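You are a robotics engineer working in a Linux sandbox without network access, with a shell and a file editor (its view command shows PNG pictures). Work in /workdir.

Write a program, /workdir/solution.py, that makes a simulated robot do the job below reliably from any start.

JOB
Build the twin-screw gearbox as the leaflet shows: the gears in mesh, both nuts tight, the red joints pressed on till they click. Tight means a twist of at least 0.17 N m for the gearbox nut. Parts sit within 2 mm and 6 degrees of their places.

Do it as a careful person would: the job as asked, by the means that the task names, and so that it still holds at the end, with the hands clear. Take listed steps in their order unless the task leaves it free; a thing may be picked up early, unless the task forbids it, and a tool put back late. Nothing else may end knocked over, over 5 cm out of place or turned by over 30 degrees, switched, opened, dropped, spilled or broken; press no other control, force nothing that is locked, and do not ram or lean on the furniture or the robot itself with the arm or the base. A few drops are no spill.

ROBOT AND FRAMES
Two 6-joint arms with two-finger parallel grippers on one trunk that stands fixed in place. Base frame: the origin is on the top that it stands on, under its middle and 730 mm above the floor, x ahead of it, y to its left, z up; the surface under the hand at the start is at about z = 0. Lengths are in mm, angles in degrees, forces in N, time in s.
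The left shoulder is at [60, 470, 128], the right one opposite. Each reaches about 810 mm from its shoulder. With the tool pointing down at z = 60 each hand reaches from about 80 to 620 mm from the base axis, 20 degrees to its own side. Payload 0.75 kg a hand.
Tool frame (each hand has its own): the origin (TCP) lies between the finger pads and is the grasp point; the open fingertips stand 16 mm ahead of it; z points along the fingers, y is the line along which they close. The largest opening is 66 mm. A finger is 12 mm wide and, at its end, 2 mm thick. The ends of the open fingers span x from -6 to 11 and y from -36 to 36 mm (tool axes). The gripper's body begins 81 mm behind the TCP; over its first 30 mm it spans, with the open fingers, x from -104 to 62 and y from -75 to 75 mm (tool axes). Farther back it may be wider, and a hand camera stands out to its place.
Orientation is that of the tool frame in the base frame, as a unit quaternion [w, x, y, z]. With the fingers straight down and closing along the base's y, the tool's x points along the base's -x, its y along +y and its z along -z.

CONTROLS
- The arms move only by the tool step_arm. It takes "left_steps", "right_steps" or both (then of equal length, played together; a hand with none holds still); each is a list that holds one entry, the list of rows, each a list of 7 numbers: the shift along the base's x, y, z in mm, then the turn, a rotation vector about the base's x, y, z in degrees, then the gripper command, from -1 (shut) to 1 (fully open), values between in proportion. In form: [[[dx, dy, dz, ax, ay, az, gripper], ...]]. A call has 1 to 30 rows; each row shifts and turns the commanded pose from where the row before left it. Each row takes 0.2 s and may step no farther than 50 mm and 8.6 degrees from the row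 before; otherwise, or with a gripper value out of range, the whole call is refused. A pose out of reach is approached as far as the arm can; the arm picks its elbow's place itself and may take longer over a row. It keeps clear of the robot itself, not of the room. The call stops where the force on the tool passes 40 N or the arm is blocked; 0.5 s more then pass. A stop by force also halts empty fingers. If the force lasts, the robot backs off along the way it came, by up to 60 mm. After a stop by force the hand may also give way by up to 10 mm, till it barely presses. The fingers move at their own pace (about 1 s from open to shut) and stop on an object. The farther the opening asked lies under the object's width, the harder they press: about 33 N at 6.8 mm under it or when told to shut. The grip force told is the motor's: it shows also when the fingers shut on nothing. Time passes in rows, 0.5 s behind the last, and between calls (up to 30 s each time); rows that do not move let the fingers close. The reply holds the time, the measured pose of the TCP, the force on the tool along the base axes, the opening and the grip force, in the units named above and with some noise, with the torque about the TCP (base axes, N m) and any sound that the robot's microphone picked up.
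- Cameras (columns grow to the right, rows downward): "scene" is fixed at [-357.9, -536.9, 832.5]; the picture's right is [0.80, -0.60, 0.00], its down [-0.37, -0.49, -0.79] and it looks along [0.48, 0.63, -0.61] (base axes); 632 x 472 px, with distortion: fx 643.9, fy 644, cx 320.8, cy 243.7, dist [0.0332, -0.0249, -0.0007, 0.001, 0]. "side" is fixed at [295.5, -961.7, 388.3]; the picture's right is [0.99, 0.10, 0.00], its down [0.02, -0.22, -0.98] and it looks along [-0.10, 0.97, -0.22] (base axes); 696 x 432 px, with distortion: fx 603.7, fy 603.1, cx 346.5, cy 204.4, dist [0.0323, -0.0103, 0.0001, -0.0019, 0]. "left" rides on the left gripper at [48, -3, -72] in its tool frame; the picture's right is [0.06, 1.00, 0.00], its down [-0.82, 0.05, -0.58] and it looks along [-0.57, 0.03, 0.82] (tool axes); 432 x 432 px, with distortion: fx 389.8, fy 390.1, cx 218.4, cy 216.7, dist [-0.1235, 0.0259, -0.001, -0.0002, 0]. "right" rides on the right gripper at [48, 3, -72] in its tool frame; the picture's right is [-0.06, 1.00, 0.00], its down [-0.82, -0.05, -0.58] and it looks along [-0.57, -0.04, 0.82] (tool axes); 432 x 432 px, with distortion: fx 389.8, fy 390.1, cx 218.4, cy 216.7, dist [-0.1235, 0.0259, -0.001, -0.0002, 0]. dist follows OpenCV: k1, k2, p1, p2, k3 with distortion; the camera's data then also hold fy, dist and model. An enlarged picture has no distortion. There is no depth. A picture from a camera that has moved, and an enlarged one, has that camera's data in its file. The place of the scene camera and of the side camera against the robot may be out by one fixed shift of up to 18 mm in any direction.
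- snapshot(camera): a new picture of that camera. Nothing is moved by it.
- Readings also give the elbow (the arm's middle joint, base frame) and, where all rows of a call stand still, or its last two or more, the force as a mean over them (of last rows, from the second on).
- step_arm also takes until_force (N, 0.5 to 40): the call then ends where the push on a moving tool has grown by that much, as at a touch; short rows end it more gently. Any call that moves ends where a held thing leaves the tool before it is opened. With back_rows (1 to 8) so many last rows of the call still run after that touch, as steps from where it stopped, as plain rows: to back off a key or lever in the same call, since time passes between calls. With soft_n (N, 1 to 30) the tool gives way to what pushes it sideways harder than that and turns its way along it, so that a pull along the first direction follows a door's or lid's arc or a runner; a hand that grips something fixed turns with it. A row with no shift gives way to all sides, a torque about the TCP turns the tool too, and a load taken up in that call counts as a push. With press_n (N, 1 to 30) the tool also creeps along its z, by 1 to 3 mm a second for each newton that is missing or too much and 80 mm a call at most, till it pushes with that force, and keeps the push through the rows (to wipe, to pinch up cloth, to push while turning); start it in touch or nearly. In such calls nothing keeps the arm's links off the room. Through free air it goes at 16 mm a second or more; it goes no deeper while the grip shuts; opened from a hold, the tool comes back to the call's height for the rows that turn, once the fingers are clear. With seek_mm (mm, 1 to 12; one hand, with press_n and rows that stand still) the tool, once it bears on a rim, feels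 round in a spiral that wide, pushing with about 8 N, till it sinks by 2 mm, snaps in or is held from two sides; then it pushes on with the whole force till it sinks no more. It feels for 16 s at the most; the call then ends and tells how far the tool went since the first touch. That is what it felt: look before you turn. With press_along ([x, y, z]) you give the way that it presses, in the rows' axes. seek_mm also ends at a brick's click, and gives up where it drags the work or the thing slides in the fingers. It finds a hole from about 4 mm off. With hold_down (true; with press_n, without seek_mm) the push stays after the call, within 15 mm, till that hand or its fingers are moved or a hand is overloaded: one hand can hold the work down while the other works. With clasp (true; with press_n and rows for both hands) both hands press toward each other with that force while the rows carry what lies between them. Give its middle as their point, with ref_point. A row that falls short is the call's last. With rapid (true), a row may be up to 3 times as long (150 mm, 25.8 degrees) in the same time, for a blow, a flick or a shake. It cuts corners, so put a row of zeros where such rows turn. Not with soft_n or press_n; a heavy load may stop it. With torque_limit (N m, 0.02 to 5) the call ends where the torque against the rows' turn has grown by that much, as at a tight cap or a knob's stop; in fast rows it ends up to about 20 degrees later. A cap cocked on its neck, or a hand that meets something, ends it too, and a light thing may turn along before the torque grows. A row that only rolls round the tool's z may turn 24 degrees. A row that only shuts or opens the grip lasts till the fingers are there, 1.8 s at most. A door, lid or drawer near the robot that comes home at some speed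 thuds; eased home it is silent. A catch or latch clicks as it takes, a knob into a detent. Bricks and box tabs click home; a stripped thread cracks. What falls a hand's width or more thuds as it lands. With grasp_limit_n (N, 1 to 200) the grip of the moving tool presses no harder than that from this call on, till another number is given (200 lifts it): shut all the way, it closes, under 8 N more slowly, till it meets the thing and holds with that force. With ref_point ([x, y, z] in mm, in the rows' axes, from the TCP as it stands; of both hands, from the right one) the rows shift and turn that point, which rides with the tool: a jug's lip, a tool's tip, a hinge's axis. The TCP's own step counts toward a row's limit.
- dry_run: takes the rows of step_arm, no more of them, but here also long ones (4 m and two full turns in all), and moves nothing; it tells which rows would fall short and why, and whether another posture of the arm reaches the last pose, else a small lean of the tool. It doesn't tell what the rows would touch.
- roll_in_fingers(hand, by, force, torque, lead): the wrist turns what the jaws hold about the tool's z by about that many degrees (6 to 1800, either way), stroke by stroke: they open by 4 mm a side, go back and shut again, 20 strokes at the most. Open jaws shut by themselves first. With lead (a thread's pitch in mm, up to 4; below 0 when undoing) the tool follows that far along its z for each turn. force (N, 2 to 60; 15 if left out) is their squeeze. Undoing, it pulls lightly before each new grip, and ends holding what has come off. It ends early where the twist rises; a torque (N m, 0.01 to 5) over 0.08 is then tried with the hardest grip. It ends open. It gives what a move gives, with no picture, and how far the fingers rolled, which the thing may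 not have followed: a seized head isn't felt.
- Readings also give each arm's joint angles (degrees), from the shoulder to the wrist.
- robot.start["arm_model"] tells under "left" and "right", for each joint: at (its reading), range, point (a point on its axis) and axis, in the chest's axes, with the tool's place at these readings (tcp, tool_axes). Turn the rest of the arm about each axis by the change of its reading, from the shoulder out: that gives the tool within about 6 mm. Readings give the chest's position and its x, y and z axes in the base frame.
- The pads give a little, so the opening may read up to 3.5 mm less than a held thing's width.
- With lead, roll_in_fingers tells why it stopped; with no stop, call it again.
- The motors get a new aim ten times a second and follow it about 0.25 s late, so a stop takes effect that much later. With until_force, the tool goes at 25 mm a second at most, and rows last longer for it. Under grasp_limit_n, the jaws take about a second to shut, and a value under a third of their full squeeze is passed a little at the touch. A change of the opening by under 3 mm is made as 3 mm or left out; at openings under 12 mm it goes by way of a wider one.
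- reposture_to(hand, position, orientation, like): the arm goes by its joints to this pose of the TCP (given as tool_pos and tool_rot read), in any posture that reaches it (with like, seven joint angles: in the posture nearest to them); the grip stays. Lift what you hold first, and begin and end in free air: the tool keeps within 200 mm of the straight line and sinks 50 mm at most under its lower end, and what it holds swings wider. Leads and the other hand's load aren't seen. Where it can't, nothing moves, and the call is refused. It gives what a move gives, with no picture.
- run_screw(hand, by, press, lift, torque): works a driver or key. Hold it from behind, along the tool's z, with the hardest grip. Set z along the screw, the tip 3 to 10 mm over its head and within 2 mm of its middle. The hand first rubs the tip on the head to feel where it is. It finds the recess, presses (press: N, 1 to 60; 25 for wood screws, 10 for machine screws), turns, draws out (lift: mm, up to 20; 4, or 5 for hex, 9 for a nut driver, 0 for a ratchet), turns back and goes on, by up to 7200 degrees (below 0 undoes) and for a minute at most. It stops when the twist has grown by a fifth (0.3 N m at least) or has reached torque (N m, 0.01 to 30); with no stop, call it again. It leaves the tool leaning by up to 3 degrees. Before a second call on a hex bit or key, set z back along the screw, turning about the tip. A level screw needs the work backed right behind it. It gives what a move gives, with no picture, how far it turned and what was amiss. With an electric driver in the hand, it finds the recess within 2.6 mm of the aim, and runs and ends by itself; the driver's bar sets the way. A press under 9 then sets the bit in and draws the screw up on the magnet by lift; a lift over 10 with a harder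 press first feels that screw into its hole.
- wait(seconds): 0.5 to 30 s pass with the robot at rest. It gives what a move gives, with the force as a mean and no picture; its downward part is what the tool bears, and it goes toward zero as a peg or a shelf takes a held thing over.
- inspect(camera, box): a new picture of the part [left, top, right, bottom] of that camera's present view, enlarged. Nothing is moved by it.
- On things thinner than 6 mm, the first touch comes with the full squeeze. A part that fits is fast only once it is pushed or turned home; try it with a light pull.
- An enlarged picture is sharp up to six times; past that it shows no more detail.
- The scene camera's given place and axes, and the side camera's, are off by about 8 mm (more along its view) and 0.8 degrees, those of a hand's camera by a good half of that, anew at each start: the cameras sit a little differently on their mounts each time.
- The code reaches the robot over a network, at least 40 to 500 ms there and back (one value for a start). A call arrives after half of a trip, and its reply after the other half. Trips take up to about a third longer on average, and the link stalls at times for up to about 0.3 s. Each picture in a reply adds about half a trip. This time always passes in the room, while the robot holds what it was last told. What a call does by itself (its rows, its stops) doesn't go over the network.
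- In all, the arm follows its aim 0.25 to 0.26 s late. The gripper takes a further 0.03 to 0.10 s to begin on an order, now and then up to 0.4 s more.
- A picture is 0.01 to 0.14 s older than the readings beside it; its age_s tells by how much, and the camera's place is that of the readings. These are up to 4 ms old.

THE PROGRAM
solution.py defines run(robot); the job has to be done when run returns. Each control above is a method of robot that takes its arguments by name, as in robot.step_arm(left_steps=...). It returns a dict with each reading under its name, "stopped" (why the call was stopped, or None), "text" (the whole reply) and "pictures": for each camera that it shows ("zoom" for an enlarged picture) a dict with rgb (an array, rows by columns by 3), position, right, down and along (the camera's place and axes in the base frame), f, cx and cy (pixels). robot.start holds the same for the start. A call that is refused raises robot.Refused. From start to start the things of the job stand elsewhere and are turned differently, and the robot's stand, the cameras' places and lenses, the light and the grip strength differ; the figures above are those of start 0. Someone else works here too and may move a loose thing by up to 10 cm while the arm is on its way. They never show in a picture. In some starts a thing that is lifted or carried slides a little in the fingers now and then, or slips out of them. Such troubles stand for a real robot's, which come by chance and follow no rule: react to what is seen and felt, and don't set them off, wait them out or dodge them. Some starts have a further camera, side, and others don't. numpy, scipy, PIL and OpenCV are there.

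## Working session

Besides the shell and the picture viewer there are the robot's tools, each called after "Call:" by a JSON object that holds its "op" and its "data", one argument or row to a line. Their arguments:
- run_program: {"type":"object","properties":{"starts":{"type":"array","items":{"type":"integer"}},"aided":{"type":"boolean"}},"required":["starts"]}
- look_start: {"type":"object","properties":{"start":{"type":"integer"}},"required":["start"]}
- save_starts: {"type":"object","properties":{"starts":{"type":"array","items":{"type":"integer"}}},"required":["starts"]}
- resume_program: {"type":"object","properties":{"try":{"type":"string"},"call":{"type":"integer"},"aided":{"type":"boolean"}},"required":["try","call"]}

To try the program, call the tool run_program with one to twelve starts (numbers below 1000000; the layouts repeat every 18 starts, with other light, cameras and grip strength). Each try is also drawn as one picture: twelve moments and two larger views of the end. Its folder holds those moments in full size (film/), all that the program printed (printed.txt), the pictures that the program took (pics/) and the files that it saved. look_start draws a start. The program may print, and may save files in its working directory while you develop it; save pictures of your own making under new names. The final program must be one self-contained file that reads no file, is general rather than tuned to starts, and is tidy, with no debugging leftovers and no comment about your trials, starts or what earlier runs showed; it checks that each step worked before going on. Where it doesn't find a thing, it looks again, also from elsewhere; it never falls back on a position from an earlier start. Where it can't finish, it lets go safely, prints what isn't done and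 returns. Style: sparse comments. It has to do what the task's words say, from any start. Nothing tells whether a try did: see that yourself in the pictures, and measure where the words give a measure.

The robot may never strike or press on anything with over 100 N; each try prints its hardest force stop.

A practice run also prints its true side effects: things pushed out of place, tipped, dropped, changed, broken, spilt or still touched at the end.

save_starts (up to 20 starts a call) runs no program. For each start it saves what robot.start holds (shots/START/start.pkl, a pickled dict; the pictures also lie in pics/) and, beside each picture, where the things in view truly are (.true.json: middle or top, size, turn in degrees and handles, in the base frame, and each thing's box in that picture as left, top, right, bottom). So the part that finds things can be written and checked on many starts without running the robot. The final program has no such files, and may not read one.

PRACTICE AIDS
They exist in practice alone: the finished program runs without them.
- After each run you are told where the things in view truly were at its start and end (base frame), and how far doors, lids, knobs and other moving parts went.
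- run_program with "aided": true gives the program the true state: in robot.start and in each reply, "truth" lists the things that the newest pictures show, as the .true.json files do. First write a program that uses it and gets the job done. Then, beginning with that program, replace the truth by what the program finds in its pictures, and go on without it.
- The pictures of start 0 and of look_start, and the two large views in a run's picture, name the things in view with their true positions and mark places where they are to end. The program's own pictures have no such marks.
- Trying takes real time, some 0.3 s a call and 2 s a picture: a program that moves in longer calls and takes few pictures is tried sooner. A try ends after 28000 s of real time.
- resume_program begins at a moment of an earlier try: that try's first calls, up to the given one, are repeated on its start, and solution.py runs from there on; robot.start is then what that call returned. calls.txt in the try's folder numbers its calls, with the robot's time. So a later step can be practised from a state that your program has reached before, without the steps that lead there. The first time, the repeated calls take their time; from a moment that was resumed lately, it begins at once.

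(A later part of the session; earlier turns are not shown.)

```bash
cd /workdir && sed -n 1,700p solution.py
```

```text
"""Builds the twin-screw gearbox in the order of its leaflet.

Poses are 4 x 4 matrices; twists are [x, y, z in mm, rotation vector in degrees].
"""
import itertools
from collections import namedtuple
from contextlib import suppress

import cv2
import numpy as np
from scipy.spatial import ConvexHull, cKDTree
from scipy.spatial.transform import Rotation

RAD = np.pi / 180
X, Y, Z = np.eye(3)


class Failed(Exception):
    """A step did not work."""


FAILURES = (Failed, ValueError, cv2.error)    # the latter two come of pictures that show too little to reckon with


# ---------------------------------------------------------------- geometry

def norm(v):
    return float(np.linalg.norm(v))


def unit(v):
    return np.asarray(v, float) / max(norm(v), 1e-12)


def wrap(angle, period=360):
    return (angle + period / 2) % period - period / 2


def angle_between(a, b):
    return np.arccos(np.clip(unit(a) @ unit(b), -1, 1)) / RAD


def pose(rotation=np.eye(3), position=(0, 0, 0)):
    T = np.eye(4)
    T[:3, :3], T[:3, 3] = rotation, position
    return T


def shift(*position):
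    return pose(position=np.ravel(position))


def turn(axis, angle=1.0, about=(0, 0, 0)):
    R = cv2.Rodrigues(np.asarray(axis, float) * angle * RAD)[0]
    return pose(R, about - R @ about)


def inv(T):
    return pose(T[:3, :3].T, -T[:3, :3].T @ T[:3, 3])


def apply(T, points):
    return np.asarray(points, float) @ T[:3, :3].T + T[:3, 3]


def motion(twist, about):
    return shift(twist[:3]) @ turn(twist[3:], about=about)


def moved(T, twist):
    return motion(twist, T[:3, 3]) @ T


def difference(A, B):
    """The twist that takes B to A."""
    return np.r_[A[:3, 3] - B[:3, 3], Rotation.from_matrix(A[:3, :3] @ B[:3, :3].T).as_rotvec() / RAD]


def transfer(offset):
    """Turns twists about one point into twists about a point at this offset from it."""
    M = np.eye(6)
    M[:3, 3:] = np.cross(np.eye(3), offset).T * RAD
    return M


def nearest_rotation(M):
    left, _, right = np.linalg.svd(M)
    return left @ right


def aligned(T, axis):
    """T with its z turned the shortest way onto axis."""
    normal = np.cross(T[:3, 2], axis)
    normal = unit(normal) if norm(normal) > 1e-9 else T[:3, 0]
    return turn(normal, angle_between(T[:3, 2], axis), T[:3, 3]) @ T


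def heading(v):
    return np.arctan2(v[1], v[0]) / RAD


def to_segment(points, a, b):
    share = ((points - a) @ (b - a) / ((b - a) @ (b - a) + 1e-12)).clip(0, 1)
    return np.linalg.norm(points - a - np.outer(share, b - a), axis=1)


def spread(mm, degrees, frame=np.eye(4)):
    """Standard deviations along and about the axes of a frame, as columns of twists."""
    sd = np.r_[np.broadcast_to(mm, 3), np.broadcast_to(degrees, 3)]
    return (np.kron(np.eye(2), frame[:3, :3]) * sd)[:, sd > 0]


DOWN = turn(Y, 180)


# ---------------------------------------------------------------- fitting shapes to pictures

def hull(corners):
    return np.unique(ConvexHull(corners).equations.round(6), axis=0)


def box_corners(low, high):
    return np.array(list(itertools.product(*zip(low, high))), float)


class Shape:
    """Visible edges (lines, rings, rod outlines) and the solids (rods, drums, blocks) that hide them.

    A ring is (x, y, z, radius, depth under the face); rods and drums are (x, y, z0, z1, radius).
    """

    def __init__(self, lines=(), rings=(), rods=(), drums=(), blocks=()):
        self.lines = np.array(lines, float).reshape(-1, 2, 3)
        self.rings, self.rods = list(rings), list(rods)
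        self.drums = list(rods) + list(drums)
        self.blocks = [hull(corners) for corners in blocks]

    def edges(self, eye, scale):
        """Points on the edges, their tangents and their depths under a face; scale is px per mm at 1 mm."""
        lines = list(self.lines)
        for x, y, z0, z1, r in self.rods:
            facing = np.arctan2(eye[1] - y, eye[0] - x)
            half = np.arccos(min(1, r / max(np.hypot(eye[0] - x, eye[1] - y), 1e-6)))
            for a in (facing - half, facing + half):
                lines.append(np.array([[x + r * np.cos(a), y + r * np.sin(a), z] for z in (z0, z1)]))
        a, b = np.array(lines).reshape(-1, 2, 3).transpose(1, 0, 2)
        ray = (a + b) / 2 - eye
        counts = (np.linalg.norm(np.cross(b - a, ray), axis=1) * scale / (ray * ray).sum(1)).clip(1, 250).astype(int)
        line = np.repeat(np.arange(len(a)), counts)
        share = (np.arange(len(line)) - (np.cumsum(counts) - counts)[line] + 0.5) / counts[line]
        span = (b - a)[line]
        out = [np.c_[a[line] + share[:, None] * span, span / np.linalg.norm(span, axis=1, keepdims=True), 0 * share]]
        for x, y, z, r, depth in self.rings:
            n = int(np.clip(2 * np.pi * r * scale / norm(eye - (x, y, z)), 8, 200))
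            a = np.arange(n) * 2 * np.pi / n
            out.append(np.c_[x + r * np.cos(a), y + r * np.sin(a), z + 0 * a, -np.sin(a), np.cos(a), 0 * a, depth + 0 * a])
        out = np.vstack(out)
        return out[:, :3], out[:, 3:6], out[:, 6]

    def hides(self, points, eye, margin):
        """Which points lie behind the solids, these grown by margin."""
        d = eye - points + 1e-7
        hidden = np.zeros(len(points), bool)
        for x, y, z0, z1, r in self.drums:
            p = points[:, :2] - (x, y)
            a, b = (d[:, :2] ** 2).sum(1), (p * d[:, :2]).sum(1)
            disc = b * b - a * ((p * p).sum(1) - (r + margin) ** 2)
            root = np.sqrt(np.maximum(disc, 0))
            ends = (np.array([[z0 - margin], [z1 + margin]]) - points[:, 2]) / d[:, 2]
            enter, leave = np.maximum((-b - root) / a, ends.min(0)), np.minimum((-b + root) / a, ends.max(0))
            hidden |= (enter < leave) & (leave > 0) & (enter < 1)
        for planes in self.blocks:
            rate = d @ planes[:, :3].T + 1e-12
            t = (margin - planes[:, 3] - points @ planes[:, :3].T) / rate
            hidden |= np.where(rate < 0, t, 0).max(1).clip(0) < np.where(rate > 0, t, 1).min(1).clip(None, 1)
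        return hidden

    def distance(self, points):
        """How far the points lie outside the solids."""
        out = [(points @ planes[:, :3].T + planes[:, 3]).max(1) for planes in self.blocks]
        for x, y, z0, z1, r in self.drums:
            gaps = np.c_[np.hypot(*(points[:, :2] - (x, y)).T) - r, abs(points[:, 2] - (z0 + z1) / 2) - (z1 - z0) / 2]
            out.append(np.hypot(*gaps.clip(0).T) + gaps.max(1).clip(None, 0))
        return np.min(out, 0)


Body = namedtuple('Body', 'shape pose')
Fit = namedtuple('Fit', 'motion score count information')


class View:
    """An undistorted picture with its camera's pose and its oriented edge points."""

    def __init__(self, picture, camera, fingers=()):
        self.rgb, self.camera, self.fingers = picture['rgb'], camera, list(fingers)
        self.f, self.centre = picture['f'], np.array([picture['cx'], picture['cy']])
        self.size = np.array(self.rgb.shape[1::-1])
        self.find_edges()

    def find_edges(self):
        image = cv2.GaussianBlur(self.rgb.astype(np.float32), (0, 0), 0.9)
        image += 0.6 * (cv2.GaussianBlur(image, (0, 0), 0.7) - cv2.GaussianBlur(image.mean(2), (0, 0), 0.7)[..., None])
        gx, gy = cv2.Scharr(image, -1, 1, 0) / 32, cv2.Scharr(image, -1, 0, 1) / 32
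        a, b = (gx * gx - gy * gy).sum(2), 2 * (gx * gy).sum(2)
        strength, angle = np.sqrt(np.hypot(a, b)), np.arctan2(b, a) / 2
        floor = max(1.6, 2.8 * np.percentile(strength, 35))
        grid = np.mgrid[:self.size[1], :self.size[0]][::-1].astype(np.float32)
        step = np.array([np.cos(angle), np.sin(angle)])
        before, after = (cv2.remap(strength, *(grid + s * step), cv2.INTER_LINEAR) for s in (-1, 1))
        peak = (strength > floor) & (strength >= before) & (strength > after)
        peak[:2], peak[-2:], peak[:, :2], peak[:, -2:] = False, False, False, False
        offset = 0.5 * (before - after)[peak] / (before - 2 * strength + after)[peak]
        self.points = (grid[:, peak] + offset * step[:, peak]).T
        self.normals = step[:, peak].T
        self.weights = strength[peak] ** 2 / (strength[peak] ** 2 + (1.5 * floor) ** 2)
        self.trees, self.maps = {}, {}

    def project(self, points):
        q = (points - self.camera[:3, 3]) @ self.camera[:3, :3]
        return q[..., :2] / np.maximum(q[..., 2:], 1) * self.f + self.centre

    def rays(self, pixels):
        q = (np.asarray(pixels) - self.centre) / self.f
        return np.concatenate([q, np.ones_like(q[..., :1])], -1) @ self.camera[:3, :3].T

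    def on_plane(self, pixels, height):
        d, eye = self.rays(pixels), self.camera[:3, 3]
        return eye + d * (height - eye[2]) / np.minimum(d[..., 2:], -1e-3)

    def inside(self, pixels, border=3):
        return ((pixels > border) & (pixels < self.size - 1 - border)).all(-1)

    def hidden(self, points, bodies, margin=-0.15):
        out = np.zeros(len(points), bool)
        for shape, T in bodies:
            out |= shape.hides(apply(inv(T), points), apply(inv(T), self.camera[:3, 3]), margin)
        return out

    def outline(self, bodies, others=(), border=3):
        """The bodies' edge points that this picture should show, with their tangents."""
        out = []
        for shape, T in bodies:
            points, tangents, depth = shape.edges(apply(inv(T), self.camera[:3, 3]), self.f / 4)
            out.append(np.c_[apply(T, points), tangents @ T[:3, :3].T, apply(T, points + np.outer(depth, Z))])
        out = np.vstack(out)
        out = out[self.inside(self.project(out[:, :3]), border)]
        out = out[~self.hidden(out[:, 6:], [*bodies, *others]) & ~self.hidden(out[:, :3], self.fingers, 0.4)]
        out = out[np.linspace(0, len(out) - 1, min(len(out), 700)).astype(int)]
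        return out[:, :3], out[:, 3:6]

    def linearise(self, points, tangents, about):
        """Pixels, edge normals, and the pixels' rates for a twist about a point."""
        R = self.camera[:3, :3]
        q = (points - self.camera[:3, 3]) @ R
        depth = np.maximum(q[:, 2:], 1)
        rate = (R.T[:2] - (q[:, :2] / depth)[..., None] * R[:, 2]) * (self.f / depth)[..., None]
        along = np.einsum('nij,nj->ni', rate, tangents)
        normals = along[:, ::-1] * (-1, 1) / (np.linalg.norm(along, axis=1, keepdims=True) + 1e-9)
        rate = np.concatenate([rate, np.cross((points - about)[:, None], rate) * RAD], 2)
        return q[:, :2] / depth * self.f + self.centre, normals, rate

    def match(self, pixels, normals, sigma):
        """For each model point: how far off the like-turned edges near it lie, and how well they support it."""
        def key(p, n):
            return np.c_[p, (2 + 2 * sigma) * np.c_[n[:, 0] ** 2 - n[:, 1] ** 2, 2 * n[:, 0] * n[:, 1]]]
        if len(self.points) < 10:
            return np.zeros(len(pixels)), np.zeros(len(pixels))
        if sigma not in self.trees:
            self.trees[sigma] = cKDTree(key(self.points, self.normals))
        distance, near = self.trees[sigma].query(key(pixels, normals), 4, distance_upper_bound=3 * sigma + 2)
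        near = near % len(self.points)
        offset = ((self.points[near] - pixels[:, None]) * normals[:, None]).sum(2)
        weight = self.weights[near] * np.exp(-0.5 * ((offset / sigma) ** 2 + (distance / (1.5 * sigma + 1.5)) ** 2))
        return (weight * offset).sum(1) / (weight.sum(1) + 1e-9), weight.max(1)

    def edge_maps(self, cell):
        """One blurred map of the edges for each of eight directions."""
        if cell not in self.maps:
            maps = np.zeros((8, *(self.size[::-1] / cell + 2).astype(int)), np.float32)
            u, v = np.rint(self.points / cell).astype(int).T
            turned = np.floor(np.arctan2(self.normals[:, 1], self.normals[:, 0]) / np.pi * 8).astype(int)
            for side in (0, 1):
                np.maximum.at(maps, ((turned + side) % 8, v, u), self.weights)
            maps = np.array([cv2.GaussianBlur(cv2.dilate(m, np.ones((2, 2))), (0, 0), 1.2) for m in maps])
            self.maps[cell] = maps - maps.mean(0)
        return self.maps[cell]

    def best_shifts(self, pixels, normals, covariance, blur, count):
        """The shifts in the picture at which most model points come to lie on like-turned edges."""
        cell = blur / 1.5
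        reach = np.minimum(3.2 * np.sqrt(np.diag(covariance)) / cell + 1, 90).astype(int)
        maps = np.pad(self.edge_maps(cell), ((0, 0), (2 * reach[1],) * 2, (2 * reach[0],) * 2))
        score = np.zeros(2 * reach[::-1] + 1, np.float32)
        turned = np.rint(np.arctan2(normals[:, 1], normals[:, 0]) / np.pi * 8).astype(int) % 8
        for (u, v), k in zip(np.rint(pixels / cell + 0.5).astype(int) + reach, turned):
            patch = maps[k, max(v, 0):v + score.shape[0], max(u, 0):u + score.shape[1]]
            if patch.shape == score.shape:
                score += patch
        shifts = (np.mgrid[:score.shape[0], :score.shape[1]][::-1].transpose(1, 2, 0) - reach) * cell
        score *= np.exp(-0.02 * (shifts @ np.linalg.inv(covariance) * shifts).sum(2))
        peaks = score >= cv2.dilate(score, np.ones((5, 5)))
        return shifts[peaks][np.argsort(-score[peaks])[:count]]


def fit(views, bodies, modes, others=(), about=None, tries=8):
    """The rigid motion, within the spread `modes`, that lays the bodies' edges on those in the pictures."""
    about = bodies[0].pose[:3, 3] if about is None else about
    random, k = np.random.default_rng(0), modes.shape[1]

    def carry(M, points, tangents):
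        return apply(M, points), tangents @ M[:3, :3].T

    def outlines(a, border=3):
        M = motion(modes @ a, about)
        return [carry(inv(M), *v.outline([Body(s, M @ T) for s, T in bodies], others, border)) for v in views]

    def descend(a, samples, sigmas):
        for sigma in sigmas:
            M, centre = motion(modes @ a, about), about + (modes @ a)[:3]
            H, g, support = np.zeros((6, 6)), np.zeros(6), []
            for view, sample in zip(views, samples):
                pixels, normals, rate = view.linearise(*carry(M, *sample), centre)
                offset, weight = view.match(pixels, normals, sigma)
                J = np.einsum('ni,nij->nj', normals, rate)
                H += (J.T * weight) @ J / (4 * sigma ** 2)
                g += (J.T * weight) @ offset / (4 * sigma ** 2)
                support.append(weight)
            step = np.linalg.solve(modes.T @ H @ modes + np.eye(k), modes.T @ g - a)
            a = a + step * (1.4 if sigma > 1 else 1)
        return a, np.concatenate(support), H

    samples = outlines(np.zeros(k), -60)
    lead, sample = max(zip(views, samples), key=lambda pair: len(pair[1][0]))
    if len(sample[0]) < 8:
        return Fit(np.eye(4), 0.0, 0, np.zeros((6, 6)))
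    rate = lead.linearise(*sample, about)[2]
    mean = rate.mean(0) @ modes
    covariance = mean @ mean.T + np.eye(2)
    gain = mean.T @ np.linalg.inv(covariance)
    free = np.eye(k) - gain @ mean
    _, warps, ways = np.linalg.svd(((rate @ modes - mean) @ free).reshape(-1, k) / np.sqrt(len(rate)), full_matrices=False)
< truncated lines 342-402 >
...box_corners((-97, -13, 0.2), (97, 13, 7.8))])


def lying(height, lean=90):
    return shift(0, 0, height) @ turn(Y, lean)


class Kind:
    """A kind of part. Its frame lies in its lower end as built in, with z up.

    tint and area tell it from others; rests are the ways it can lie on the table, the likeliest first;
    the fingers hold it at z = grip, where it is `width` wide; its looks repeat after `period` degrees.
    """

    def __init__(self, name, shape, size, tint, area, rests, grip, width, period=0, two_way=False):
        self.name, self.shape, self.tint, self.area = name, shape, np.array(tint), area
        self.grip, self.width, self.period, self.two_way = grip, width, period, two_way
        self.radius, self.height = size
        self.toothless = Shape((), shape.rings, shape.rods, shape.drums) if 0 < period < 90 else shape
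        self.middle, self.extent = np.array([0, 0, self.height / 2]), max(self.radius, self.height / 2)
        self.rests = [shift(*-apply(rest, self.middle)[:2], 0) @ rest for rest in rests]
        rims = [(r * np.cos(a), r * np.sin(a), z)
                for _, _, z0, z1, r in shape.drums for z in (z0, z1) for a in np.arange(8) * 45 * RAD]
        self.corners = np.array(rims or [(x, y, z) for x in np.linspace(-97, 97, 9) for y in (-13, 13) for z in (0, 8)])


FINGERS = {side: finger_shape(side) for side in (-1, 1)}
BASE = base_shape()
UPRIGHT = np.eye(4)
BUSH = Kind(
    'bush', turned([(0.6, 7.3, 5.97), (7.3, 14.7, 8.5)],
                   [(0.6, 5.97, 0), (7.3, 8.5, 0), (14.7, 8.5, 0), (15, 4, 0), (14.2, 3.2, 0.8), (0, 4, 0), (0.8, 3.2, -0.8)]),
    (8.5, 15), (0.46, -0.34, -0.3), 350, [UPRIGHT, lying(15, 180), lying(8.5)], 12, 17)
LARGE_GEAR = Kind(
    'large gear', turned([(1, 14, 3), (24, 31.4, 7), (32, 63, 3)],
                         [(1, 3, 0), (24, 7, 0), (31.4, 7, 0), (32, 6.4, 0), (63, 3, 0), (64, 2, 0)], [(14, 24, 20.8)],
                         teeth(28, 24, [(19.05, 1.35), (20.85, 0.91), (22.3, 0.3)]) + teeth(28, 14, [(21, 0.9), (22.3, 0.3)])),
    (22.3, 64), (0.19, 0.07, 0.25), 1700, [UPRIGHT, lying(1.6, 36), lying(44, 121)], 46, 6, 360 / 28)
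SMALL_GEAR = Kind(
    'small gear', turned([], [(11, 3.96, 0), (10.2, 3.16, 0.8), (11, 8.65, 0), (0, 3.96, 0)], [(0, 11, 10.5)],
                         teeth(14, 11, [(8.65, 1), (10.5, 0.86), (11.88, 0.28)]) + teeth(14, 0, [(10.7, 0.86), (11.88, 0.28)])),
    (11.9, 11), (0.23, -0.21, -0.1), 490, [UPRIGHT, lying(11.7)], 6.5, 23.3, 360 / 14, True)
SLEEVE = Kind(
    'sleeve', turned([(0.2, 27.7, 7.47)], [(0, 7.47, 0), (27.7, 7.47, 0), (28.1, 4.15, 0), (27.2, 3.33, 0.9), (0, 4.15, 0)]),
    (7.5, 28), (0.09, 0.10, -1.24), 340, [UPRIGHT, lying(7.5)], 18, 15, 0, True)
BAR = Kind('bar', bar_shape(), (97, 8), (-0.25, 0.66, -0.4), 5000, [shift(0, 0, 13), UPRIGHT], 4, 26, 180, True)
NUT = Kind(
    'nut', turned([(0, 4, 7)], [(0, 7, 0), (13, 3.3, 0), (0, 3.3, 0)], [(4, 13, 12.1)],
                  [line for z in (4, 13) for line in teeth(30, z, [(12.03, 1.26), (12.6, 0)])]),
    (12.5, 13), (0.15, 0.15, 0.2), 560, [UPRIGHT, lying(13, 180), lying(12.4)], 8, 25, 12)
JOINT = Kind(
    'joint', turned([(0.3, 14.5, 7.5), (16, 19, 4.3), (20.5, 29, 7.5)],
                    [(0, 4, 0), (0.8, 3.16, -0.8), (0.3, 7.5, 0), (12, 7.5, 0), (16, 6, 0), (19, 6, 0), (29, 7.5, 0), (30, 6.5, 0)],
                    [(14.5, 16, 6), (19, 20.5, 6), (29, 30, 6.5)]),
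    (7.5, 30), (0.96, 0.02, -0.75), 650, [lying(7.5), UPRIGHT, lying(30, 180)], 24.5, 15)
KINDS, GEARS = [BUSH, LARGE_GEAR, SMALL_GEAR, SLEEVE, BAR, NUT, JOINT], [LARGE_GEAR, SMALL_GEAR]
OTHER_TINTS = np.array([(0.33, -0.17, 0.05), (0.37, -0.05, -1.05)])    # wood, brown plugs
TINT_SCALE = np.array([1, 1, 0.2], np.float32)


# ---------------------------------------------------------------- arms

JOINTS = [0, 1, 3, 4, 5, 6]
POSTURES = np.array([[-170, 170], [-42, 66], [14, 160], [-100, 100], [12, 121], [-168, 168]])
ERROR_SPREAD = np.array([30, 30, 12, .3, .3, 2] + [1, 1, 1.5, 3, 3, 3] + [.01, .7, .7, 1.5, 1.5, .01] + [1, 1, 1.5, .4, .4, .4])
SLACK = np.diag([.5, .5, .5, .15, .15, .15]) ** 2
# in free air a joint's command = its reading + its sag + a play that lies within the friction's dead band
SAG, ELBOW_SAG, HAND_WEIGHT = np.array([0, .42, .55, 1, .5, 0]), 0.6, 8.75
DEAD_BAND = np.array([.13, .6, .3, .1, .11, .12])


class Linkage:
    """An arm's kinematics as its motors read them."""

    def __init__(self, model, chest):
        self.rest = np.array(model['at'])[JOINTS]
        self.axes = np.array([unit(model['axis'][j]) for j in JOINTS])
        self.points = np.array(model['point'])[JOINTS] + chest
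        self.tool = pose(nearest_rotation(np.array(model['tool_axes']).T), np.array(model['tcp']) + chest)

    def chain(self, q):
        """The tool's pose, and each joint's axis and a point on it."""
        T, axes, points = np.eye(4), np.empty((6, 3)), np.empty((6, 3))
        for j in range(6):
            axes[j], points[j] = T[:3, :3] @ self.axes[j], T[:3, :3] @ self.points[j] + T[:3, 3]
            T = T @ turn(self.axes[j], q[j] - self.rest[j], self.points[j])
        return T @ self.tool, axes, points


def joint_twists(T, axes, points):
    return np.c_[np.cross(axes, T[:3, 3] - points) * RAD, axes].T


def solve_joints(chain, target, q):
    """Joint angles near q that give the target pose, or None."""
    scale = np.r_[1, 1, 1, 3, 3, 3]
    for _ in range(20):
        T, axes, points = chain(q)
        error = difference(target, T) * scale
        if norm(error) < 0.02:
            return q
        J = joint_twists(T, axes, points) * scale[:, None]
        step = np.linalg.solve(J.T @ J + 0.003 * np.eye(6), J.T @ error)
        q = q + step / max(1, abs(step).max() / 25)
    return None


def opening_command(width):
    return float(np.clip(width / 33 - 1, -1, 1))


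def camera_pose(picture):
    return pose(nearest_rotation(np.c_[picture['right'], picture['down'], picture['along']]), picture['position'])


class Arm:
    """One arm: where it truly is, and how to move it in spite of its joints' friction."""

    def __init__(self, robot, name):
        self.robot, self.name = robot, name
        self.linkage = Linkage(robot.start['arm_model'][name], np.array(robot.start['chest position']))
        self.sense = np.sign(self.linkage.axes[5] @ self.linkage.tool[:3, 2])
        self.errors, self.covariance, self.sightings = np.zeros(24), np.diag(ERROR_SPREAD ** 2), []
        self.heard = ''
        self.read(robot.start)
        self.given_mount = inv(self.linkage.chain(self.q)[0]) @ camera_pose(robot.start['pictures'][name])
        self.mount = self.given_mount
        self.lens = robot.start['pictures'][name]
        self.command, self.grip, self.load = self.bearing(self.q), 1.0, None

    def call(self, control, **arguments):
        try:
            return getattr(self.robot, control)(**arguments)
        except self.robot.Refused as refusal:
            raise Failed(f'{control} was refused: {refusal}') from None

    def read(self, reply):
        w, x, y, z = reply[self.name + '_tool_rot']
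        told = pose(Rotation.from_quat([x, y, z, w]).as_matrix(), reply[self.name + '_tool_pos'])
        self.update_joints(told, np.array(reply[self.name + '_joint angles'])[JOINTS])
        self.width, self.force = reply[self.name + '_gripper_width'], np.array(reply[self.name + '_contact_force'])
        self.reply, self.heard = reply, self.heard + str(reply.get('heard', ''))

    def update_joints(self, told, near):
        q = solve_joints(self.linkage.chain, told, near)
        self.q = near if q is None else q

    # ---- calibration

    def levers(self, q, point=(0, 0, -100)):
        T, axes, points = self.linkage.chain(q)
        return np.cross(axes, apply(T, point) - points)[:, 2] / 300

    def chain(self, q):
        """Like Linkage.chain, with the errors of the stand, the joints' zeros, their sag and the flange."""
        stand, zeros, sag, flange = self.errors.reshape(4, 6)
        T, axes, points = self.linkage.chain(q + zeros + sag * self.levers(q))
        S = motion(stand, self.linkage.points[0])
        return S @ T @ motion(flange, np.zeros(3)), axes @ S[:3, :3].T, apply(S, points)

    def sensitivity(self, q):
        T, axes, points = self.chain(q)
        J = joint_twists(T, axes, points)
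        return T, np.hstack([transfer(T[:3, 3] - points[0]), J, J * self.levers(q), np.kron(np.eye(2), T[:3, :3])])

    def doubt(self, about):
        """The spread of the hand's true pose, as twists about a point."""
        T, J = self.sensitivity(self.q)
        return transfer(about - T[:3, 3]) @ np.linalg.cholesky(J @ self.covariance @ J.T + 2 * SLACK)

    def learn(self, seen, about):
        """Takes in a fit of something fixed, which shows where the hand truly is."""
        tool = inv(seen.motion) @ self.tool
        away = transfer(tool[:3, 3] - about)
        noise = away @ np.linalg.inv(seen.information + 1e-4 * np.eye(6)) @ away.T
        self.sightings.append((self.q, tool, np.linalg.inv(4 * noise + SLACK)))
        for rounds in range(4):
            H, g = np.diag(ERROR_SPREAD ** -2), -self.errors * ERROR_SPREAD ** -2
            for q, tool, W in self.sightings:
                T, J = self.sensitivity(q)
                miss = difference(tool, T)
                W = W / (1 + (rounds > 1) * (miss @ W @ miss) / 25)
                H, g = H + J.T @ W @ J, g + J.T @ W @ miss
            self.covariance = np.linalg.inv(H)
            self.errors = self.errors + self.covariance @ g

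    def anchor(self):
        """Lays the world's frame so that this arm stands where it is said to; returns the change of frame."""
        stand = motion(self.errors[:6], self.linkage.points[0])
        change = inv(motion(self.errors[:6] * (1, 1, 0, 0, 0, 1), self.linkage.points[0]))
        self.errors[:6] = difference(change @ stand @ shift(self.linkage.points[0]), shift(self.linkage.points[0]))
        self.sightings = [(q, change @ tool, weight) for q, tool, weight in self.sightings]
        return change

    @property
    def tool(self):
        return self.chain(self.q)[0]

    @property
    def roll(self):
        """The last joint's angle, counted in the sense in which it turns a nut on."""
        return self.sense * self.q[5]

    @property
    def shoulder(self):
        return self.chain(self.q)[2][1]

    # ---- looking

    def fingers(self, tool, width):
        return [Body(shape, tool @ shift(0, side * width / 2, 0)) for side, shape in FINGERS.items()]

    def view(self, picture, q, width):
        tool = self.chain(q)[0]
        return View(picture, tool @ self.mount, self.fingers(tool, width))

    def picture(self, points=None, least=72):
        """A new picture of the hand's camera, enlarged on the points if there are any."""
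        size = np.array(self.lens['rgb'].shape[1::-1])
        low, side = np.zeros(2), size.min()
        if points is not None:
            ahead = apply(inv(self.tool @ self.mount), points)
            pixels = ahead[:, :2] / np.maximum(ahead[:, 2:], 1) * self.lens['f'] + (self.lens['cx'], self.lens['cy'])
            pixels = pixels.clip(0, size)
            side = np.clip(np.ptp(pixels, axis=0).max(), least, side)
            low = ((pixels.min(0) + pixels.max(0) - side) / 2).clip(0, size - side)
        box = [int(v) for v in (*low, *(low + side))]
        picture = self.call('inspect', camera=self.name, box=box)['pictures']['zoom']
        self.update_joints(camera_pose(picture) @ inv(self.given_mount), self.q)
        return picture

    def look(self, points=None, least=72):
        picture = self.picture(points, least)
        return self.view(picture, self.q, self.width)

    def find_mount(self):
        """Finds from the open fingers in its picture how the camera sits on the hand."""
        view = View(self.picture(), self.given_mount)
        seen = fit([view], self.fingers(np.eye(4), self.width), spread(5, 0.4), about=np.zeros(3), tries=30)
        if seen.score > 0.65:
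            self.mount = inv(seen.motion) @ self.given_mount
        return seen.score > 0.65

    # ---- moving

    def joints_for(self, T, near=None):
        """The joint angles for a true tool pose, or None where it is out of reach."""
        if near is None:
            wrist = apply(T, (0, 0, -200)) - self.shoulder
            if not 150 < norm(wrist) < 602:
                return None
            near = np.array([0.0, 15, 80, 0, 85, 0])
            start, axes, points = self.chain(near)
            swing = wrap(heading(wrist) - heading(start[:3, 3] - points[0]))
            near[0] = swing * np.sign(axes[0, 2])
            near[5] = wrap(heading(aligned(T, -Z)[:3, 0]) - heading(start[:3, 0]) - swing) * np.sign(axes[5, 2])
        q = solve_joints(self.chain, T, near)
        if q is None:
            return None
        q = wrap(q)
        return q if ((q > POSTURES[:, 0]) & (q < POSTURES[:, 1])).all() else None

    def bearing(self, q):
        """The command that would hold the joints at q if they had no friction."""
        _, axes, points = self.linkage.chain(q)
        return q + SAG * self.levers(q) + np.eye(6)[1] * ELBOW_SAG * np.cross(axes[1], points[2] - points[1])[2] / 300

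    def step(self, rows, **options):
        self.read(self.call('step_arm', **{self.name + '_steps': [[[*map(float, row), self.grip] for row in rows]]}, **options))
        stopped = self.reply['stopped'] or 'out of reach' in self.reply['text'] and 'out of reach'
        if stopped:
            self.command = self.bearing(self.q)
        return stopped

    def send(self, commands, stride=36, **options):
        """Runs the commanded pose through a list of joint angles; returns why it stopped, if it did."""
        rows = []
        for a, b in zip([self.command, *commands], commands):
            for count in itertools.count(int(abs(b - a).max() / 7) + 1):
                poses = [self.linkage.chain(q)[0] for q in np.linspace(a, b, count + 1)]
                steps = [difference(B, A) for A, B in zip(poses, poses[1:])]
                if all(norm(step[:3]) < stride and norm(step[3:]) < 8 for step in steps):
                    break
            rows += steps
        rows += [np.zeros(6)] * 3
        self.command = commands[-1]
        for first in range(0, len(rows), 30):
            stopped = self.step(rows[first:first + 30], **options)
            if stopped:
                return stopped
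        return None

    def commands_for(self, waypoints):
        """Commands that lead the joints through the waypoints, taking up the play at each reversal."""
        commands, at = [], self.q
        play = (self.command - self.bearing(at)).clip(-DEAD_BAND, DEAD_BAND)
        for q in waypoints:
            taken_up = np.where(abs(q - at) > 0.04, np.sign(q - at) * DEAD_BAND, play)
            if abs(taken_up - play).max() > 0.3 and abs(q - at).max() > 0.8:
```

```bash
cd /workdir && sed -n 700,1150p solution.py
```

```text
            if abs(taken_up - play).max() > 0.3 and abs(q - at).max() > 0.8:
                commands.append(self.bearing(at) + taken_up)
            commands.append(self.bearing(q) + taken_up)
            play, at = taken_up, q
        return commands, play

    def follow(self, waypoints):
        """Moves through free air; backs off where something is in the way."""
        way = [self.q, *waypoints]
        commands, play = self.commands_for(waypoints)
        stopped = self.send(commands)
        if stopped or norm(self.force) > 26 or self.force[2] > 17:
            a, b = min(itertools.pairwise(way), key=lambda ends: to_segment(self.q[None], *ends)[0])
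            self.send([self.bearing(self.q + (a - b) / max(1, abs(a - b).max() / 5))])
            raise Failed(f'the {self.name} arm was stopped: {stopped or "it meets something"}')
        self.command = self.bearing(self.q) + play

    def push_to(self, T):
        """Moves slowly on a straight line where something may be in the way."""
        return self.send(self.commands_for(self.line_to(T, 3))[0])

    def press_to(self, T, force):
        """Bears down so that the fingertips push with this force once the tool is at T."""
        q = self.line_to(T)[-1]
        levers = self.levers(q, (PAD, 0, TIP))
        goal = self.bearing(q) - SAG * levers * force / HAND_WEIGHT - DEAD_BAND * (10 * levers).clip(-1, 1)
        self.send(list(np.linspace(self.command, goal, 7)[1:]))

    def seek(self):
        """Feels round for a hole. Only a stop tells where the command is then, so a touch follows if there was none."""
        if not self.step([np.zeros(6)] * 2, press_n=6, seek_mm=3, press_along=[0, 0, -1]):
            self.command = self.bearing(self.q)
            self.step([[0, 0, -0.5, 0, 0, 0]] * 14, until_force=0.5)

    def relax(self):
        self.send([self.bearing(self.q)])

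    def line_to(self, T, spacing=20):
        """Waypoints on the straight line to T."""
        start, waypoints = self.tool, [self.q]
        way = difference(T, start)
        count = int(max(norm(way[:3]) / spacing, norm(way[3:]) / 10)) + 1
        for share in np.arange(1, count + 1) / count:
            waypoints.append(solve_joints(self.chain, moved(start, way * share), waypoints[-1]))
            if waypoints[-1] is None:
                raise Failed(f'the {self.name} arm does not reach')
        return waypoints[1:]

    def move_to(self, T, within=None, tries=4):
        """Goes straight to T, again and again till it is about within (sideways, up) of it; returns whether it is."""
        for n in range(tries):
            self.follow(self.line_to(T))
            miss = difference(T, self.tool) / (1 + n / 6)
            if within is None or (norm(miss[:2]) < within[0] and abs(miss[2]) < within[1]):
                return True
        return False

    def set_opening(self, width):
        self.grip = opening_command(width)
        self.step([np.zeros(6)])


# ---------------------------------------------------------------- the table and what lies on it

def colours(rgb):
    """Each pixel's redness, blueness and brightness against the green table's, as logarithms."""
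    r, g, b = np.log(cv2.GaussianBlur(rgb.astype(np.float32), (0, 0), 0.8) + 8).transpose(2, 0, 1)
    features = np.dstack([r - g, b - g, g])
    green = (2 * g - r - b > 0.14) & (g > np.log(45))
    if green.mean() < 0.03:
        return None
    return features - np.median(features[green], axis=0)


def table_mask(tint):
    return (np.hypot(tint[..., 0], tint[..., 1]) < 0.11) & (abs(tint[..., 2] + 0.1) < 0.6)


def silhouette(view, corners):
    mask = np.zeros(view.size[::-1], np.uint8)
    cv2.fillConvexPoly(mask, cv2.convexHull(np.int32(view.project(corners).clip(-5000, 5000))), 1)
    return mask > 0


def finger_mask(view):
    mask = np.zeros(view.size[::-1], np.uint8)
    for side, (_, T) in zip(FINGERS, view.fingers):
        mask |= silhouette(view, apply(T, finger_section(side, 0) + finger_section(side, 55)))
    return cv2.dilate(mask, np.ones((7, 7))) > 0


CELL = 5.0
GRID = np.stack(np.meshgrid(np.arange(-250, 850, CELL), np.arange(-650, 950, CELL), indexing='ij'), -1)
STAND = Shape(drums=[(60, 470, -50, 92, 106), (60, -470, -50, 92, 106), (0, 0, -50, 62, 54)])    # the robot's own feet
UNDER_STAND = STAND.distance(np.pad(GRID.reshape(-1, 2), ((0, 0), (0, 1)))).reshape(GRID.shape[:2]) < 15


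def from_above(view, image, height=0):
    """The image's values at the grid's cells; nan where it does not show them."""
    points = np.dstack([GRID, np.full(GRID.shape[:2], height)])
    pixels = view.project(points).astype(np.float32)
    image = np.where(finger_mask(view), np.nan, image).astype(np.float32)
    out = cv2.remap(image, pixels, None, cv2.INTER_NEAREST, borderValue=np.nan)
    return np.where(np.linalg.norm(points - view.camera[:3, 3], axis=2) < 800, out, np.nan)


def distance_inside(mask):
    return cv2.distanceTransform(mask.astype(np.uint8), cv2.DIST_L2, 5) * CELL


def find_base(view):
    """The fit of the gearbox's base in a picture of the table, and the pose it was fitted from; or None."""
    tint = colours(view.rgb)
    if tint is None:
        return None
    covered = from_above(view, table_mask(tint), 45) == 0
    depth = cv2.GaussianBlur(distance_inside(covered), (0, 0), 2)
    found = []
    for i, j in zip(*np.nonzero((depth >= cv2.dilate(depth, np.ones((9, 9)))) & (depth > 20) & (depth < 85))):
        near = GRID[(depth > 0.6 * depth[i, j]) & (np.linalg.norm(GRID - GRID[i, j], axis=2) < 110)]
        along = np.linalg.eigh(np.cov(near.T))[1][:, 1]
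        guess = shift(*near.mean(0), 0) @ turn(Z, wrap(heading(along) - 90, 180))
        seen = fit([view], [Body(BASE, guess)], spread((22, 22, 18), (3, 3, 7)), about=apply(guess, (0, 0, 45)), tries=24)
        if seen.count > 90:
            found.append((seen, guess))
    best = max(found, key=lambda f: f[0].score, default=None)
    return best if best and best[0].score > 0.5 else None


def disc(radius):
    return cv2.getStructuringElement(cv2.MORPH_ELLIPSE, (2 * int(radius) + 1,) * 2)


def spot_parts(view, tint, base):
    """(merit, kind, place) for each patch that has a part's colour and size and lies on the table."""
    table, free = table_mask(tint), ~finger_mask(view)
    outline = np.r_[box_corners((-43, -111, 0), (43, 111, 10)), box_corners((-29, -101, 0), (29, 101, PLATE + 2))]
    beside_base = ~silhouette(view, apply(base, outline))
    free[:3], free[-3:], free[:, :3], free[:, -3:] = False, False, False, False
    tints = np.r_[[kind.tint for kind in KINDS], OTHER_TINTS]
    nearest = np.argmin([(((tint - t) * TINT_SCALE) ** 2).sum(2) for t in tints], 0)
    nearest[nearest == KINDS.index(NUT)] = KINDS.index(LARGE_GEAR)
    spots = []
    for mask in [~table, ~table & beside_base] + [~table & (nearest == k) for k in range(len(KINDS))]:
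        mask = cv2.morphologyEx(cv2.morphologyEx(np.uint8(mask & free), cv2.MORPH_OPEN, disc(1)), cv2.MORPH_CLOSE, disc(2))
        count, labels, stats, centres = cv2.connectedComponentsWithStats(mask)
        for label in range(1, count):
            eye, (left, top, wide, high, area) = view.camera[:3, 3], stats[label]
            mm = norm(view.on_plane(centres[label], 12) - eye) / view.f
            if not 130 < area * mm ** 2 < 11000 or mm * view.f > 650:
                continue
            window = np.s_[max(top - 25, 0):top + high + 25, max(left - 25, 0):left + wide + 25]
            blob = np.uint8(labels[window] == label)
            around = cv2.dilate(blob, disc(3 + 7 / mm)) > cv2.dilate(blob, disc(1 + 3 / mm))
            whole = free[window][cv2.dilate(blob, disc(2)) > 0].all()
            misses = np.linalg.norm((np.median(tint[window][blob > 0], 0) - tints) * TINT_SCALE, axis=1)
            misses[:len(KINDS)] += [0.12 * np.log(area * mm ** 2 / kind.area) ** 2 * (kind is not BAR) for kind in KINDS]
            bare = (table & free)[window][around].mean()
            if misses.argmin() < len(KINDS) and misses.min() < 0.25:
                kind = KINDS[misses.argmin()]
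                if 0.33 < area * mm ** 2 / kind.area < 2.6 and (bare > 0.25 if kind is BAR else bare > 0.45 and whole):
                    place = view.on_plane(centres[label], min(0.7 * kind.height, 22) + 12 * (kind is BAR))
                    spots.append((bare * (1 - 3 * misses.min()) * (1 if whole else 0.3), kind, place * (1, 1, 0)))
    kept = []
    for spot in sorted(spots, key=lambda spot: -spot[0]):
        if all(norm(spot[2] - other[2]) > (100 if spot[1] is other[1] is BAR else min(other[1].extent, 20) + 8) for other in kept):
            kept.append(spot)
    return kept


class Part:
    """A loose part: its pose on the table, or while it is carried its hold, the pose in the tool frame."""

    def __init__(self, kind, place, merit):
        self.kind, self.merit, self.examined = kind, merit, False
        self.pose, self.hold = shift(place) @ kind.rests[0], None
        self.misses, self.troubles = 0, 0    # how often a close look has not shown it, and how often a grasp has failed

    @property
    def likely(self):
        return self.merit > 0.5 and not self.misses

    @property
    def place(self):
        return apply(self.pose, self.kind.middle) * (1, 1, 0)

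    @property
    def body(self):
        return Body(self.kind.shape, self.pose)


def footprint(points, margin):
    mask = np.zeros(GRID.shape[:2], np.uint8)
    cv2.fillConvexPoly(mask, cv2.convexHull(np.int32(np.rint((points[:, :2] - GRID[0, 0]) / CELL))[:, ::-1].copy()), 1)
    return distance_inside(mask == 0) <= margin


def cells(points):
    return tuple(np.rint((points[..., :2] - GRID[0, 0]) / CELL).clip(0, np.array(GRID.shape[:2]) - 1).astype(int).T)


class Scene:
    """What is known of the table: the base with the parts built in, the loose parts, and where it is bare."""

    def __init__(self):
        self.base, self.mounted, self.parts, self.pending = None, [], [], []
        self.vanished = {kind: [] for kind in KINDS}    # places at which parts have gone missing
        self.bare, self.gaps = np.zeros(GRID.shape[:2], bool), {}
        self.walls = np.array([[-190, -600], [640, 555.0]])    # corners of the space known to be free of walls

    def assembly(self, base=None):
        base = self.base if base is None else base
        return [] if base is None else [Body(BASE, base)] + [Body(kind.toothless, base @ T) for kind, T in self.mounted]

    def take_in(self, view):
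        tint = colours(view.rgb)
        if tint is None:
            return
        bare = from_above(view, cv2.erode(np.uint8(table_mask(tint)), disc(1))) == 1
        bare = cv2.morphologyEx(np.uint8(bare), cv2.MORPH_OPEN, disc(1)) > 0
        self.bare |= bare
        self.gaps = {}
        wide = distance_inside(self.bare) > 25
        if wide.any():
            self.walls[1] = np.maximum(self.walls[1], (GRID[wide] @ [[1, -0.03], [0, 1]]).max(0) + (-10, 17))
        unmatched = list(self.parts)
        for merit, kind, place in spot_parts(view, tint, self.base):
            if (abs(apply(inv(self.base), place)[:2]) < (36, 104)).all() or norm(place) < 70:
                continue
            twins = [part for part in unmatched if part.kind is kind and norm(part.place - place) < kind.extent + 18]
            if twins:
                part = min(twins, key=lambda part: norm(part.place - place))
                unmatched.remove(part)
                if merit > 0.6 * part.merit:
                    part.pose = shift(place - part.place) @ part.pose
                part.merit = max(part.merit, merit)
            else:
                self.parts.append(Part(kind, place, merit))
        gone = distance_inside(bare)
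        for part in unmatched:
            if gone[cells(part.place)] >= 12:
                self.miss(part)
                self.parts.remove(part)

    def miss(self, part):
        if part.likely:
            self.vanished[part.kind].append(part.place)
        part.misses, part.examined = part.misses + 1, False

    def confirm(self, part, T):
        """Notes a part's exact pose, and forgets what else was thought to be there."""
        part.pose, part.merit, part.misses, part.examined, self.gaps = T, 1.0, 0, True, {}
        self.parts = [part] + [other for other in self.parts if other is not part and (
            other.examined or part.kind.shape.distance(apply(inv(T), [other.place + 8 * Z]))[0] > 14)]

    def take_away(self, part):
        self.parts.remove(part)
        if part.kind is not BAR:
            self.bare |= footprint(apply(part.pose, part.kind.corners), 6)
        self.gaps = {}

    def put(self, part):
        self.parts.append(part)
        self.gaps = {}

    def gap_maps(self, spare):
        """For each cell how far it is to what covers the table: to anything, to wide things and to very wide ones.

        Wide things may stand tall; the very wide ones are the leaflets, which lean back.
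        """
        if spare not in self.gaps:
            free = self.bare | UNDER_STAND | footprint(apply(self.base, box_corners((-40, -108, 0), (40, 108, 0))), 15)
            if spare in self.parts:
                free |= footprint(apply(spare.pose, spare.kind.corners), 20 + 0.2 * spare.kind.height)
            depth = distance_inside(~free)
            leaning = distance_inside(depth < 80) - np.maximum(depth, 80)
            upright = distance_inside((depth < 42) | (leaning < -20)) - 42
            self.gaps[spare] = distance_inside(free) - CELL / 2, upright, leaning
        return self.gaps[spare]

    def distance(self, points, spare=None):
        """How far the points are from everything but the table and the spare part."""
        gap = np.minimum(points[:, :2] - self.walls[0], self.walls[1] - points[:, :2]).min(1)
        loose = [part for part in self.parts if part is not spare and part.likely and (part.examined or part.kind is not BAR)]
        for shape, T in self.assembly() + self.pending + [part.body for part in loose]:
            near = np.linalg.norm(points - T[:3, 3], axis=1) < (230 if shape in (BASE, BAR.shape) else 140)
            if near.any():
                gap[near] = np.minimum(gap[near], shape.distance(apply(inv(T), points[near])))
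        if self.bare.any():
            cell, z = cells(points), points[:, 2]
            for distances, slope, height in zip(self.gap_maps(spare), (0, 0, 0.55), (22, 115, 270)):
                gap = np.minimum(gap, np.maximum((distances[cell] + slope * z) / np.hypot(1, slope), z - height))
        return gap


# ---------------------------------------------------------------- choosing poses and ways

def tool_turn(yaw, tilt=0):
    """Fingers down; a tilt above 0 points them toward the camera's side."""
    return turn(Z, yaw) @ DOWN @ turn(Y, tilt)


HAND = np.array([(54, 0, -80, 15), (0, -55, -100, 24), (0, 0, -100, 28), (0, 55, -100, 24), (-88, 0, -128, 28),
                 (-62, 0, -123, 25), (-34, 0, -114, 25), (0, 0, -145, 38), (0, 0, -200, 42)], float)
FINGER_POINTS = np.array([[[*np.add(a, b) / 2, 0.055 * back] for back in (0, 4, *range(9, 80, 7))
                           for a, b in itertools.combinations_with_replacement(finger_section(side, back), 2)]
                          for side in (-1, 1)])
MAST = np.array([(12, 0, 60), (-133, 0, 545)], float)

Choice = namedtuple('Choice', 'cost posture tag')


def hand_balls(width):
    return np.vstack([HAND] + [points + (0, side * width / 2, 0, 0) for side, points in zip((-1, 1), FINGER_POINTS)])


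def likeness(A, B):
    return np.exp(-(norm(A[:3, 3] - B[:3, 3]) / 70) ** 2 - (norm(A[:3, :3] - B[:3, :3]) / 0.7) ** 2)


class Planner:
    """Chooses postures and ways that keep the arms clear of the scene."""

    def __init__(self, scene):
        self.scene = scene
        self.mishaps = []    # tool poses at which the present step has failed

    def room(self, arm, postures, width=None, spare=None, loaded=True):
        """The least gap between the arm and anything else at each of the postures, up to 60 mm.

        With a width, the hand is at work: its fingers may come closer, and their gaps count up to threefold.
        """
        hand, open_hand = hand_balls(arm.width if width is None else width), hand_balls(66)[1:]
        load = apply(arm.load.hold, arm.load.kind.corners) if arm.load and loaded else np.zeros((0, 3))
        radii = np.r_[hand[:, 3], np.zeros(len(load)), np.full(5, 38)]
        closeness = 1 if width is None else np.interp(radii, (1, 4, 15), (3, 2, 1))
        balls, gaps = [], []
        for q in postures:
            T, axes, joints = arm.chain(q)
            balls.append(np.r_[apply(T, np.r_[hand[:, :3], load]), np.linspace(joints[2], joints[4], 5)])
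            behind_elbow = apply(turn(axes[1], -8, joints[1]), joints[2])[1] + 55 * abs(axes[1, 1])
            T, _, joints = arm.linkage.chain(q)
            read = apply(T, open_hand[:, :3])
            own = np.min([STAND.distance(read), to_segment(read, *MAST) - 22, to_segment(read, *joints[1:3]) - 46], 0)
            gaps.append(min((own - open_hand[:, 3]).min() - 5, (balls[-1][:len(HAND), 2] - HAND[:, 3]).min(),
                            4 * (self.scene.walls[1, 1] + 6 - behind_elbow)))
        balls = np.vstack(balls)
        gap = np.minimum(self.scene.distance(balls, spare), to_segment(balls, *MAST) - 18)
        gap = (gap.reshape(len(postures), -1) - radii) * closeness
        return np.minimum(gap.min(1), gaps).clip(None, 60)

    def best_posture(self, arm, choices, wanted, rise=0, then=lambda tag: 0, limit=np.inf, **options):
        """Of (cost, tool pose, tag) choices the cheapest that has room and is in reach, also from `rise` above.

        `then` gives the cost of what has to follow a choice; none that costs `limit` or more is taken.
        """
        best = Choice(limit, None, None)
        choices = [(cost + sum(8 * likeness(T, mishap) for mishap in self.mishaps), T, tag) for cost, T, tag in choices]
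        for cost, T, tag in sorted(choices, key=lambda choice: choice[0]):
            if cost >= best.cost:
                break
            q = arm.joints_for(T)
            above = arm.joints_for(shift(0, 0, rise) @ T, q) if rise and q is not None else q
            if above is None:
                continue
            gap = self.room(arm, [q], **options)[0]
            stretch = max(0, 47 - q[2], 38 - above[2]) * 1.5 if rise else max(0, 26 - q[2])
            cost += max(0, wanted - gap) / wanted * 10 + max(0, abs(q[5]) - 110) / 20 + stretch / 3
            if gap > 0 and cost < best.cost:
                best = min(best, Choice(cost + then(tag), above, tag), key=lambda choice: choice.cost)
        return best if best.cost < limit else None

    def raised(self, arm, q, height):
        """A posture like q with the tool at least at that height, drawn in as far as that needs."""
        T = arm.chain(q)[0]
        inward = unit((arm.shoulder - T[:3, 3]) * (1, 1, 0))
        for back in (0, 20, 40, 70, 100, 140, 180, -40, -80, -130):
            higher = arm.joints_for(shift(Z * max(0, height - T[2, 3]) + inward * back) @ T, q)
            if higher is not None and higher[2] > 25 and higher[1] > -15:
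                return higher
        return q

    def travel(self, arm, goal):
        """Goes to a posture by the lowest way that has room; a load is first lifted clear."""
        ends = self.room(arm, [arm.q, goal]).clip(None, 22) - 2
        best = None
        for height in (0, 110, 150, 190, 230, 270, 320)[bool(arm.load):]:
            way = [arm.q, self.raised(arm, arm.q, height), self.raised(arm, goal, height), goal] if height else [arm.q, goal]
            steps = np.vstack([np.linspace(a, b, int((abs(b - a) / (2.5, 2.5, 3, 6, 6, 10)).max()) + 2)
                               for a, b in itertools.pairwise(way)])
            places = np.array([arm.linkage.chain(q)[0][:3, 3] for q in steps])
            away = np.linalg.norm(places[:, None] - places[[0, -1]], axis=2)
            spare = (self.room(arm, steps) - np.minimum((ends + 0.1 * away).min(1), 20)).min()
            if not best or spare > best[0]:
                best = spare, way
            if spare >= 0:
                break
        arm.follow(best[1][1:])

    def aimed(self, arm, target, distance, T):
        """The tool's pose, turned like T, from which its camera has the target well in view."""
        camera = T @ arm.mount
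        return shift(target - apply(camera, distance * unit((0, -0.14, 1)))) @ T

    def blind(self, arm, T, target):
        """The share of the target's surroundings that the base hides from the camera at a tool pose."""
        eye, points = apply(T, arm.mount[:3, 3]), target + box_corners((-12, -12, 0), (12, 12, 10))
        if self.scene.base is None:
            return 0
        to_base = inv(self.scene.base)
        return BASE.hides(apply(to_base, points), apply(to_base, eye), 1).mean()

    def viewpoint(self, arm, target, distance, avoid=None, best_tilt=30):
        """A posture for a look at the target; `avoid` is a place from which it has been looked at."""
        choices = []
        for yaw, tilt, share in itertools.product(range(0, 360, 30), (30, 15, 0, -15), (1, 0.8, 1.3)):
            T = self.aimed(arm, target, distance * share, tool_turn(yaw, tilt))
            cost = abs(best_tilt - tilt) / 5 + 15 * abs(1 - share) + angle_between(T[:3, 0], arm.tool[:3, 0]) / 45
            if avoid is not None:
                cost += max(0, 1 - norm(apply(T, arm.mount[:3, 3]) - avoid) / (0.6 * distance)) * 12
            choices.append((cost + 25 * self.blind(arm, T, target), T, None))
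        return self.best_posture(arm, choices, 40)

    def park(self, arm):
        swing = 15 * np.sign(arm.shoulder[1]) * (arm.name == 'left')
        self.travel(arm, arm.joints_for(turn(Z, -swing, arm.shoulder) @ shift(*arm.shoulder[:2] + (250, 0), 320) @ DOWN))


# ---------------------------------------------------------------- finding things

SEARCH = GRID[::4, ::4].reshape(-1, 2)
SEARCH = np.pad(SEARCH[((SEARCH > (-130, -570)) & (SEARCH < (660, 720))).all(1)], ((0, 0), (0, 1)))
IN_REACH = ((SEARCH[:, :2] > (-60, -250)) & (SEARCH[:, :2] < (570, 610))).all(1)
# the hand's yaw and tilt, and the camera's distance from the base
CALIBRATION_VIEWS = [(0, 0, 260), (-50, 10, 220), (-110, -5, 210), (-20, -20, 230), (30, 15, 210), (70, -10, 230), (120, 5, 220)]


def outline_box(T, kind, margin):
    corners = apply(T, kind.corners)
    return np.vstack([corners + margin * way for way in (*np.eye(3), *-np.eye(3))])


def stands(T):
    return abs(T[2, 2]) > 0.97


def best_of(matches):
    return max(matches, key=lambda match: match[0])


def fit_part(views, kind, start, modes, others=()):
```

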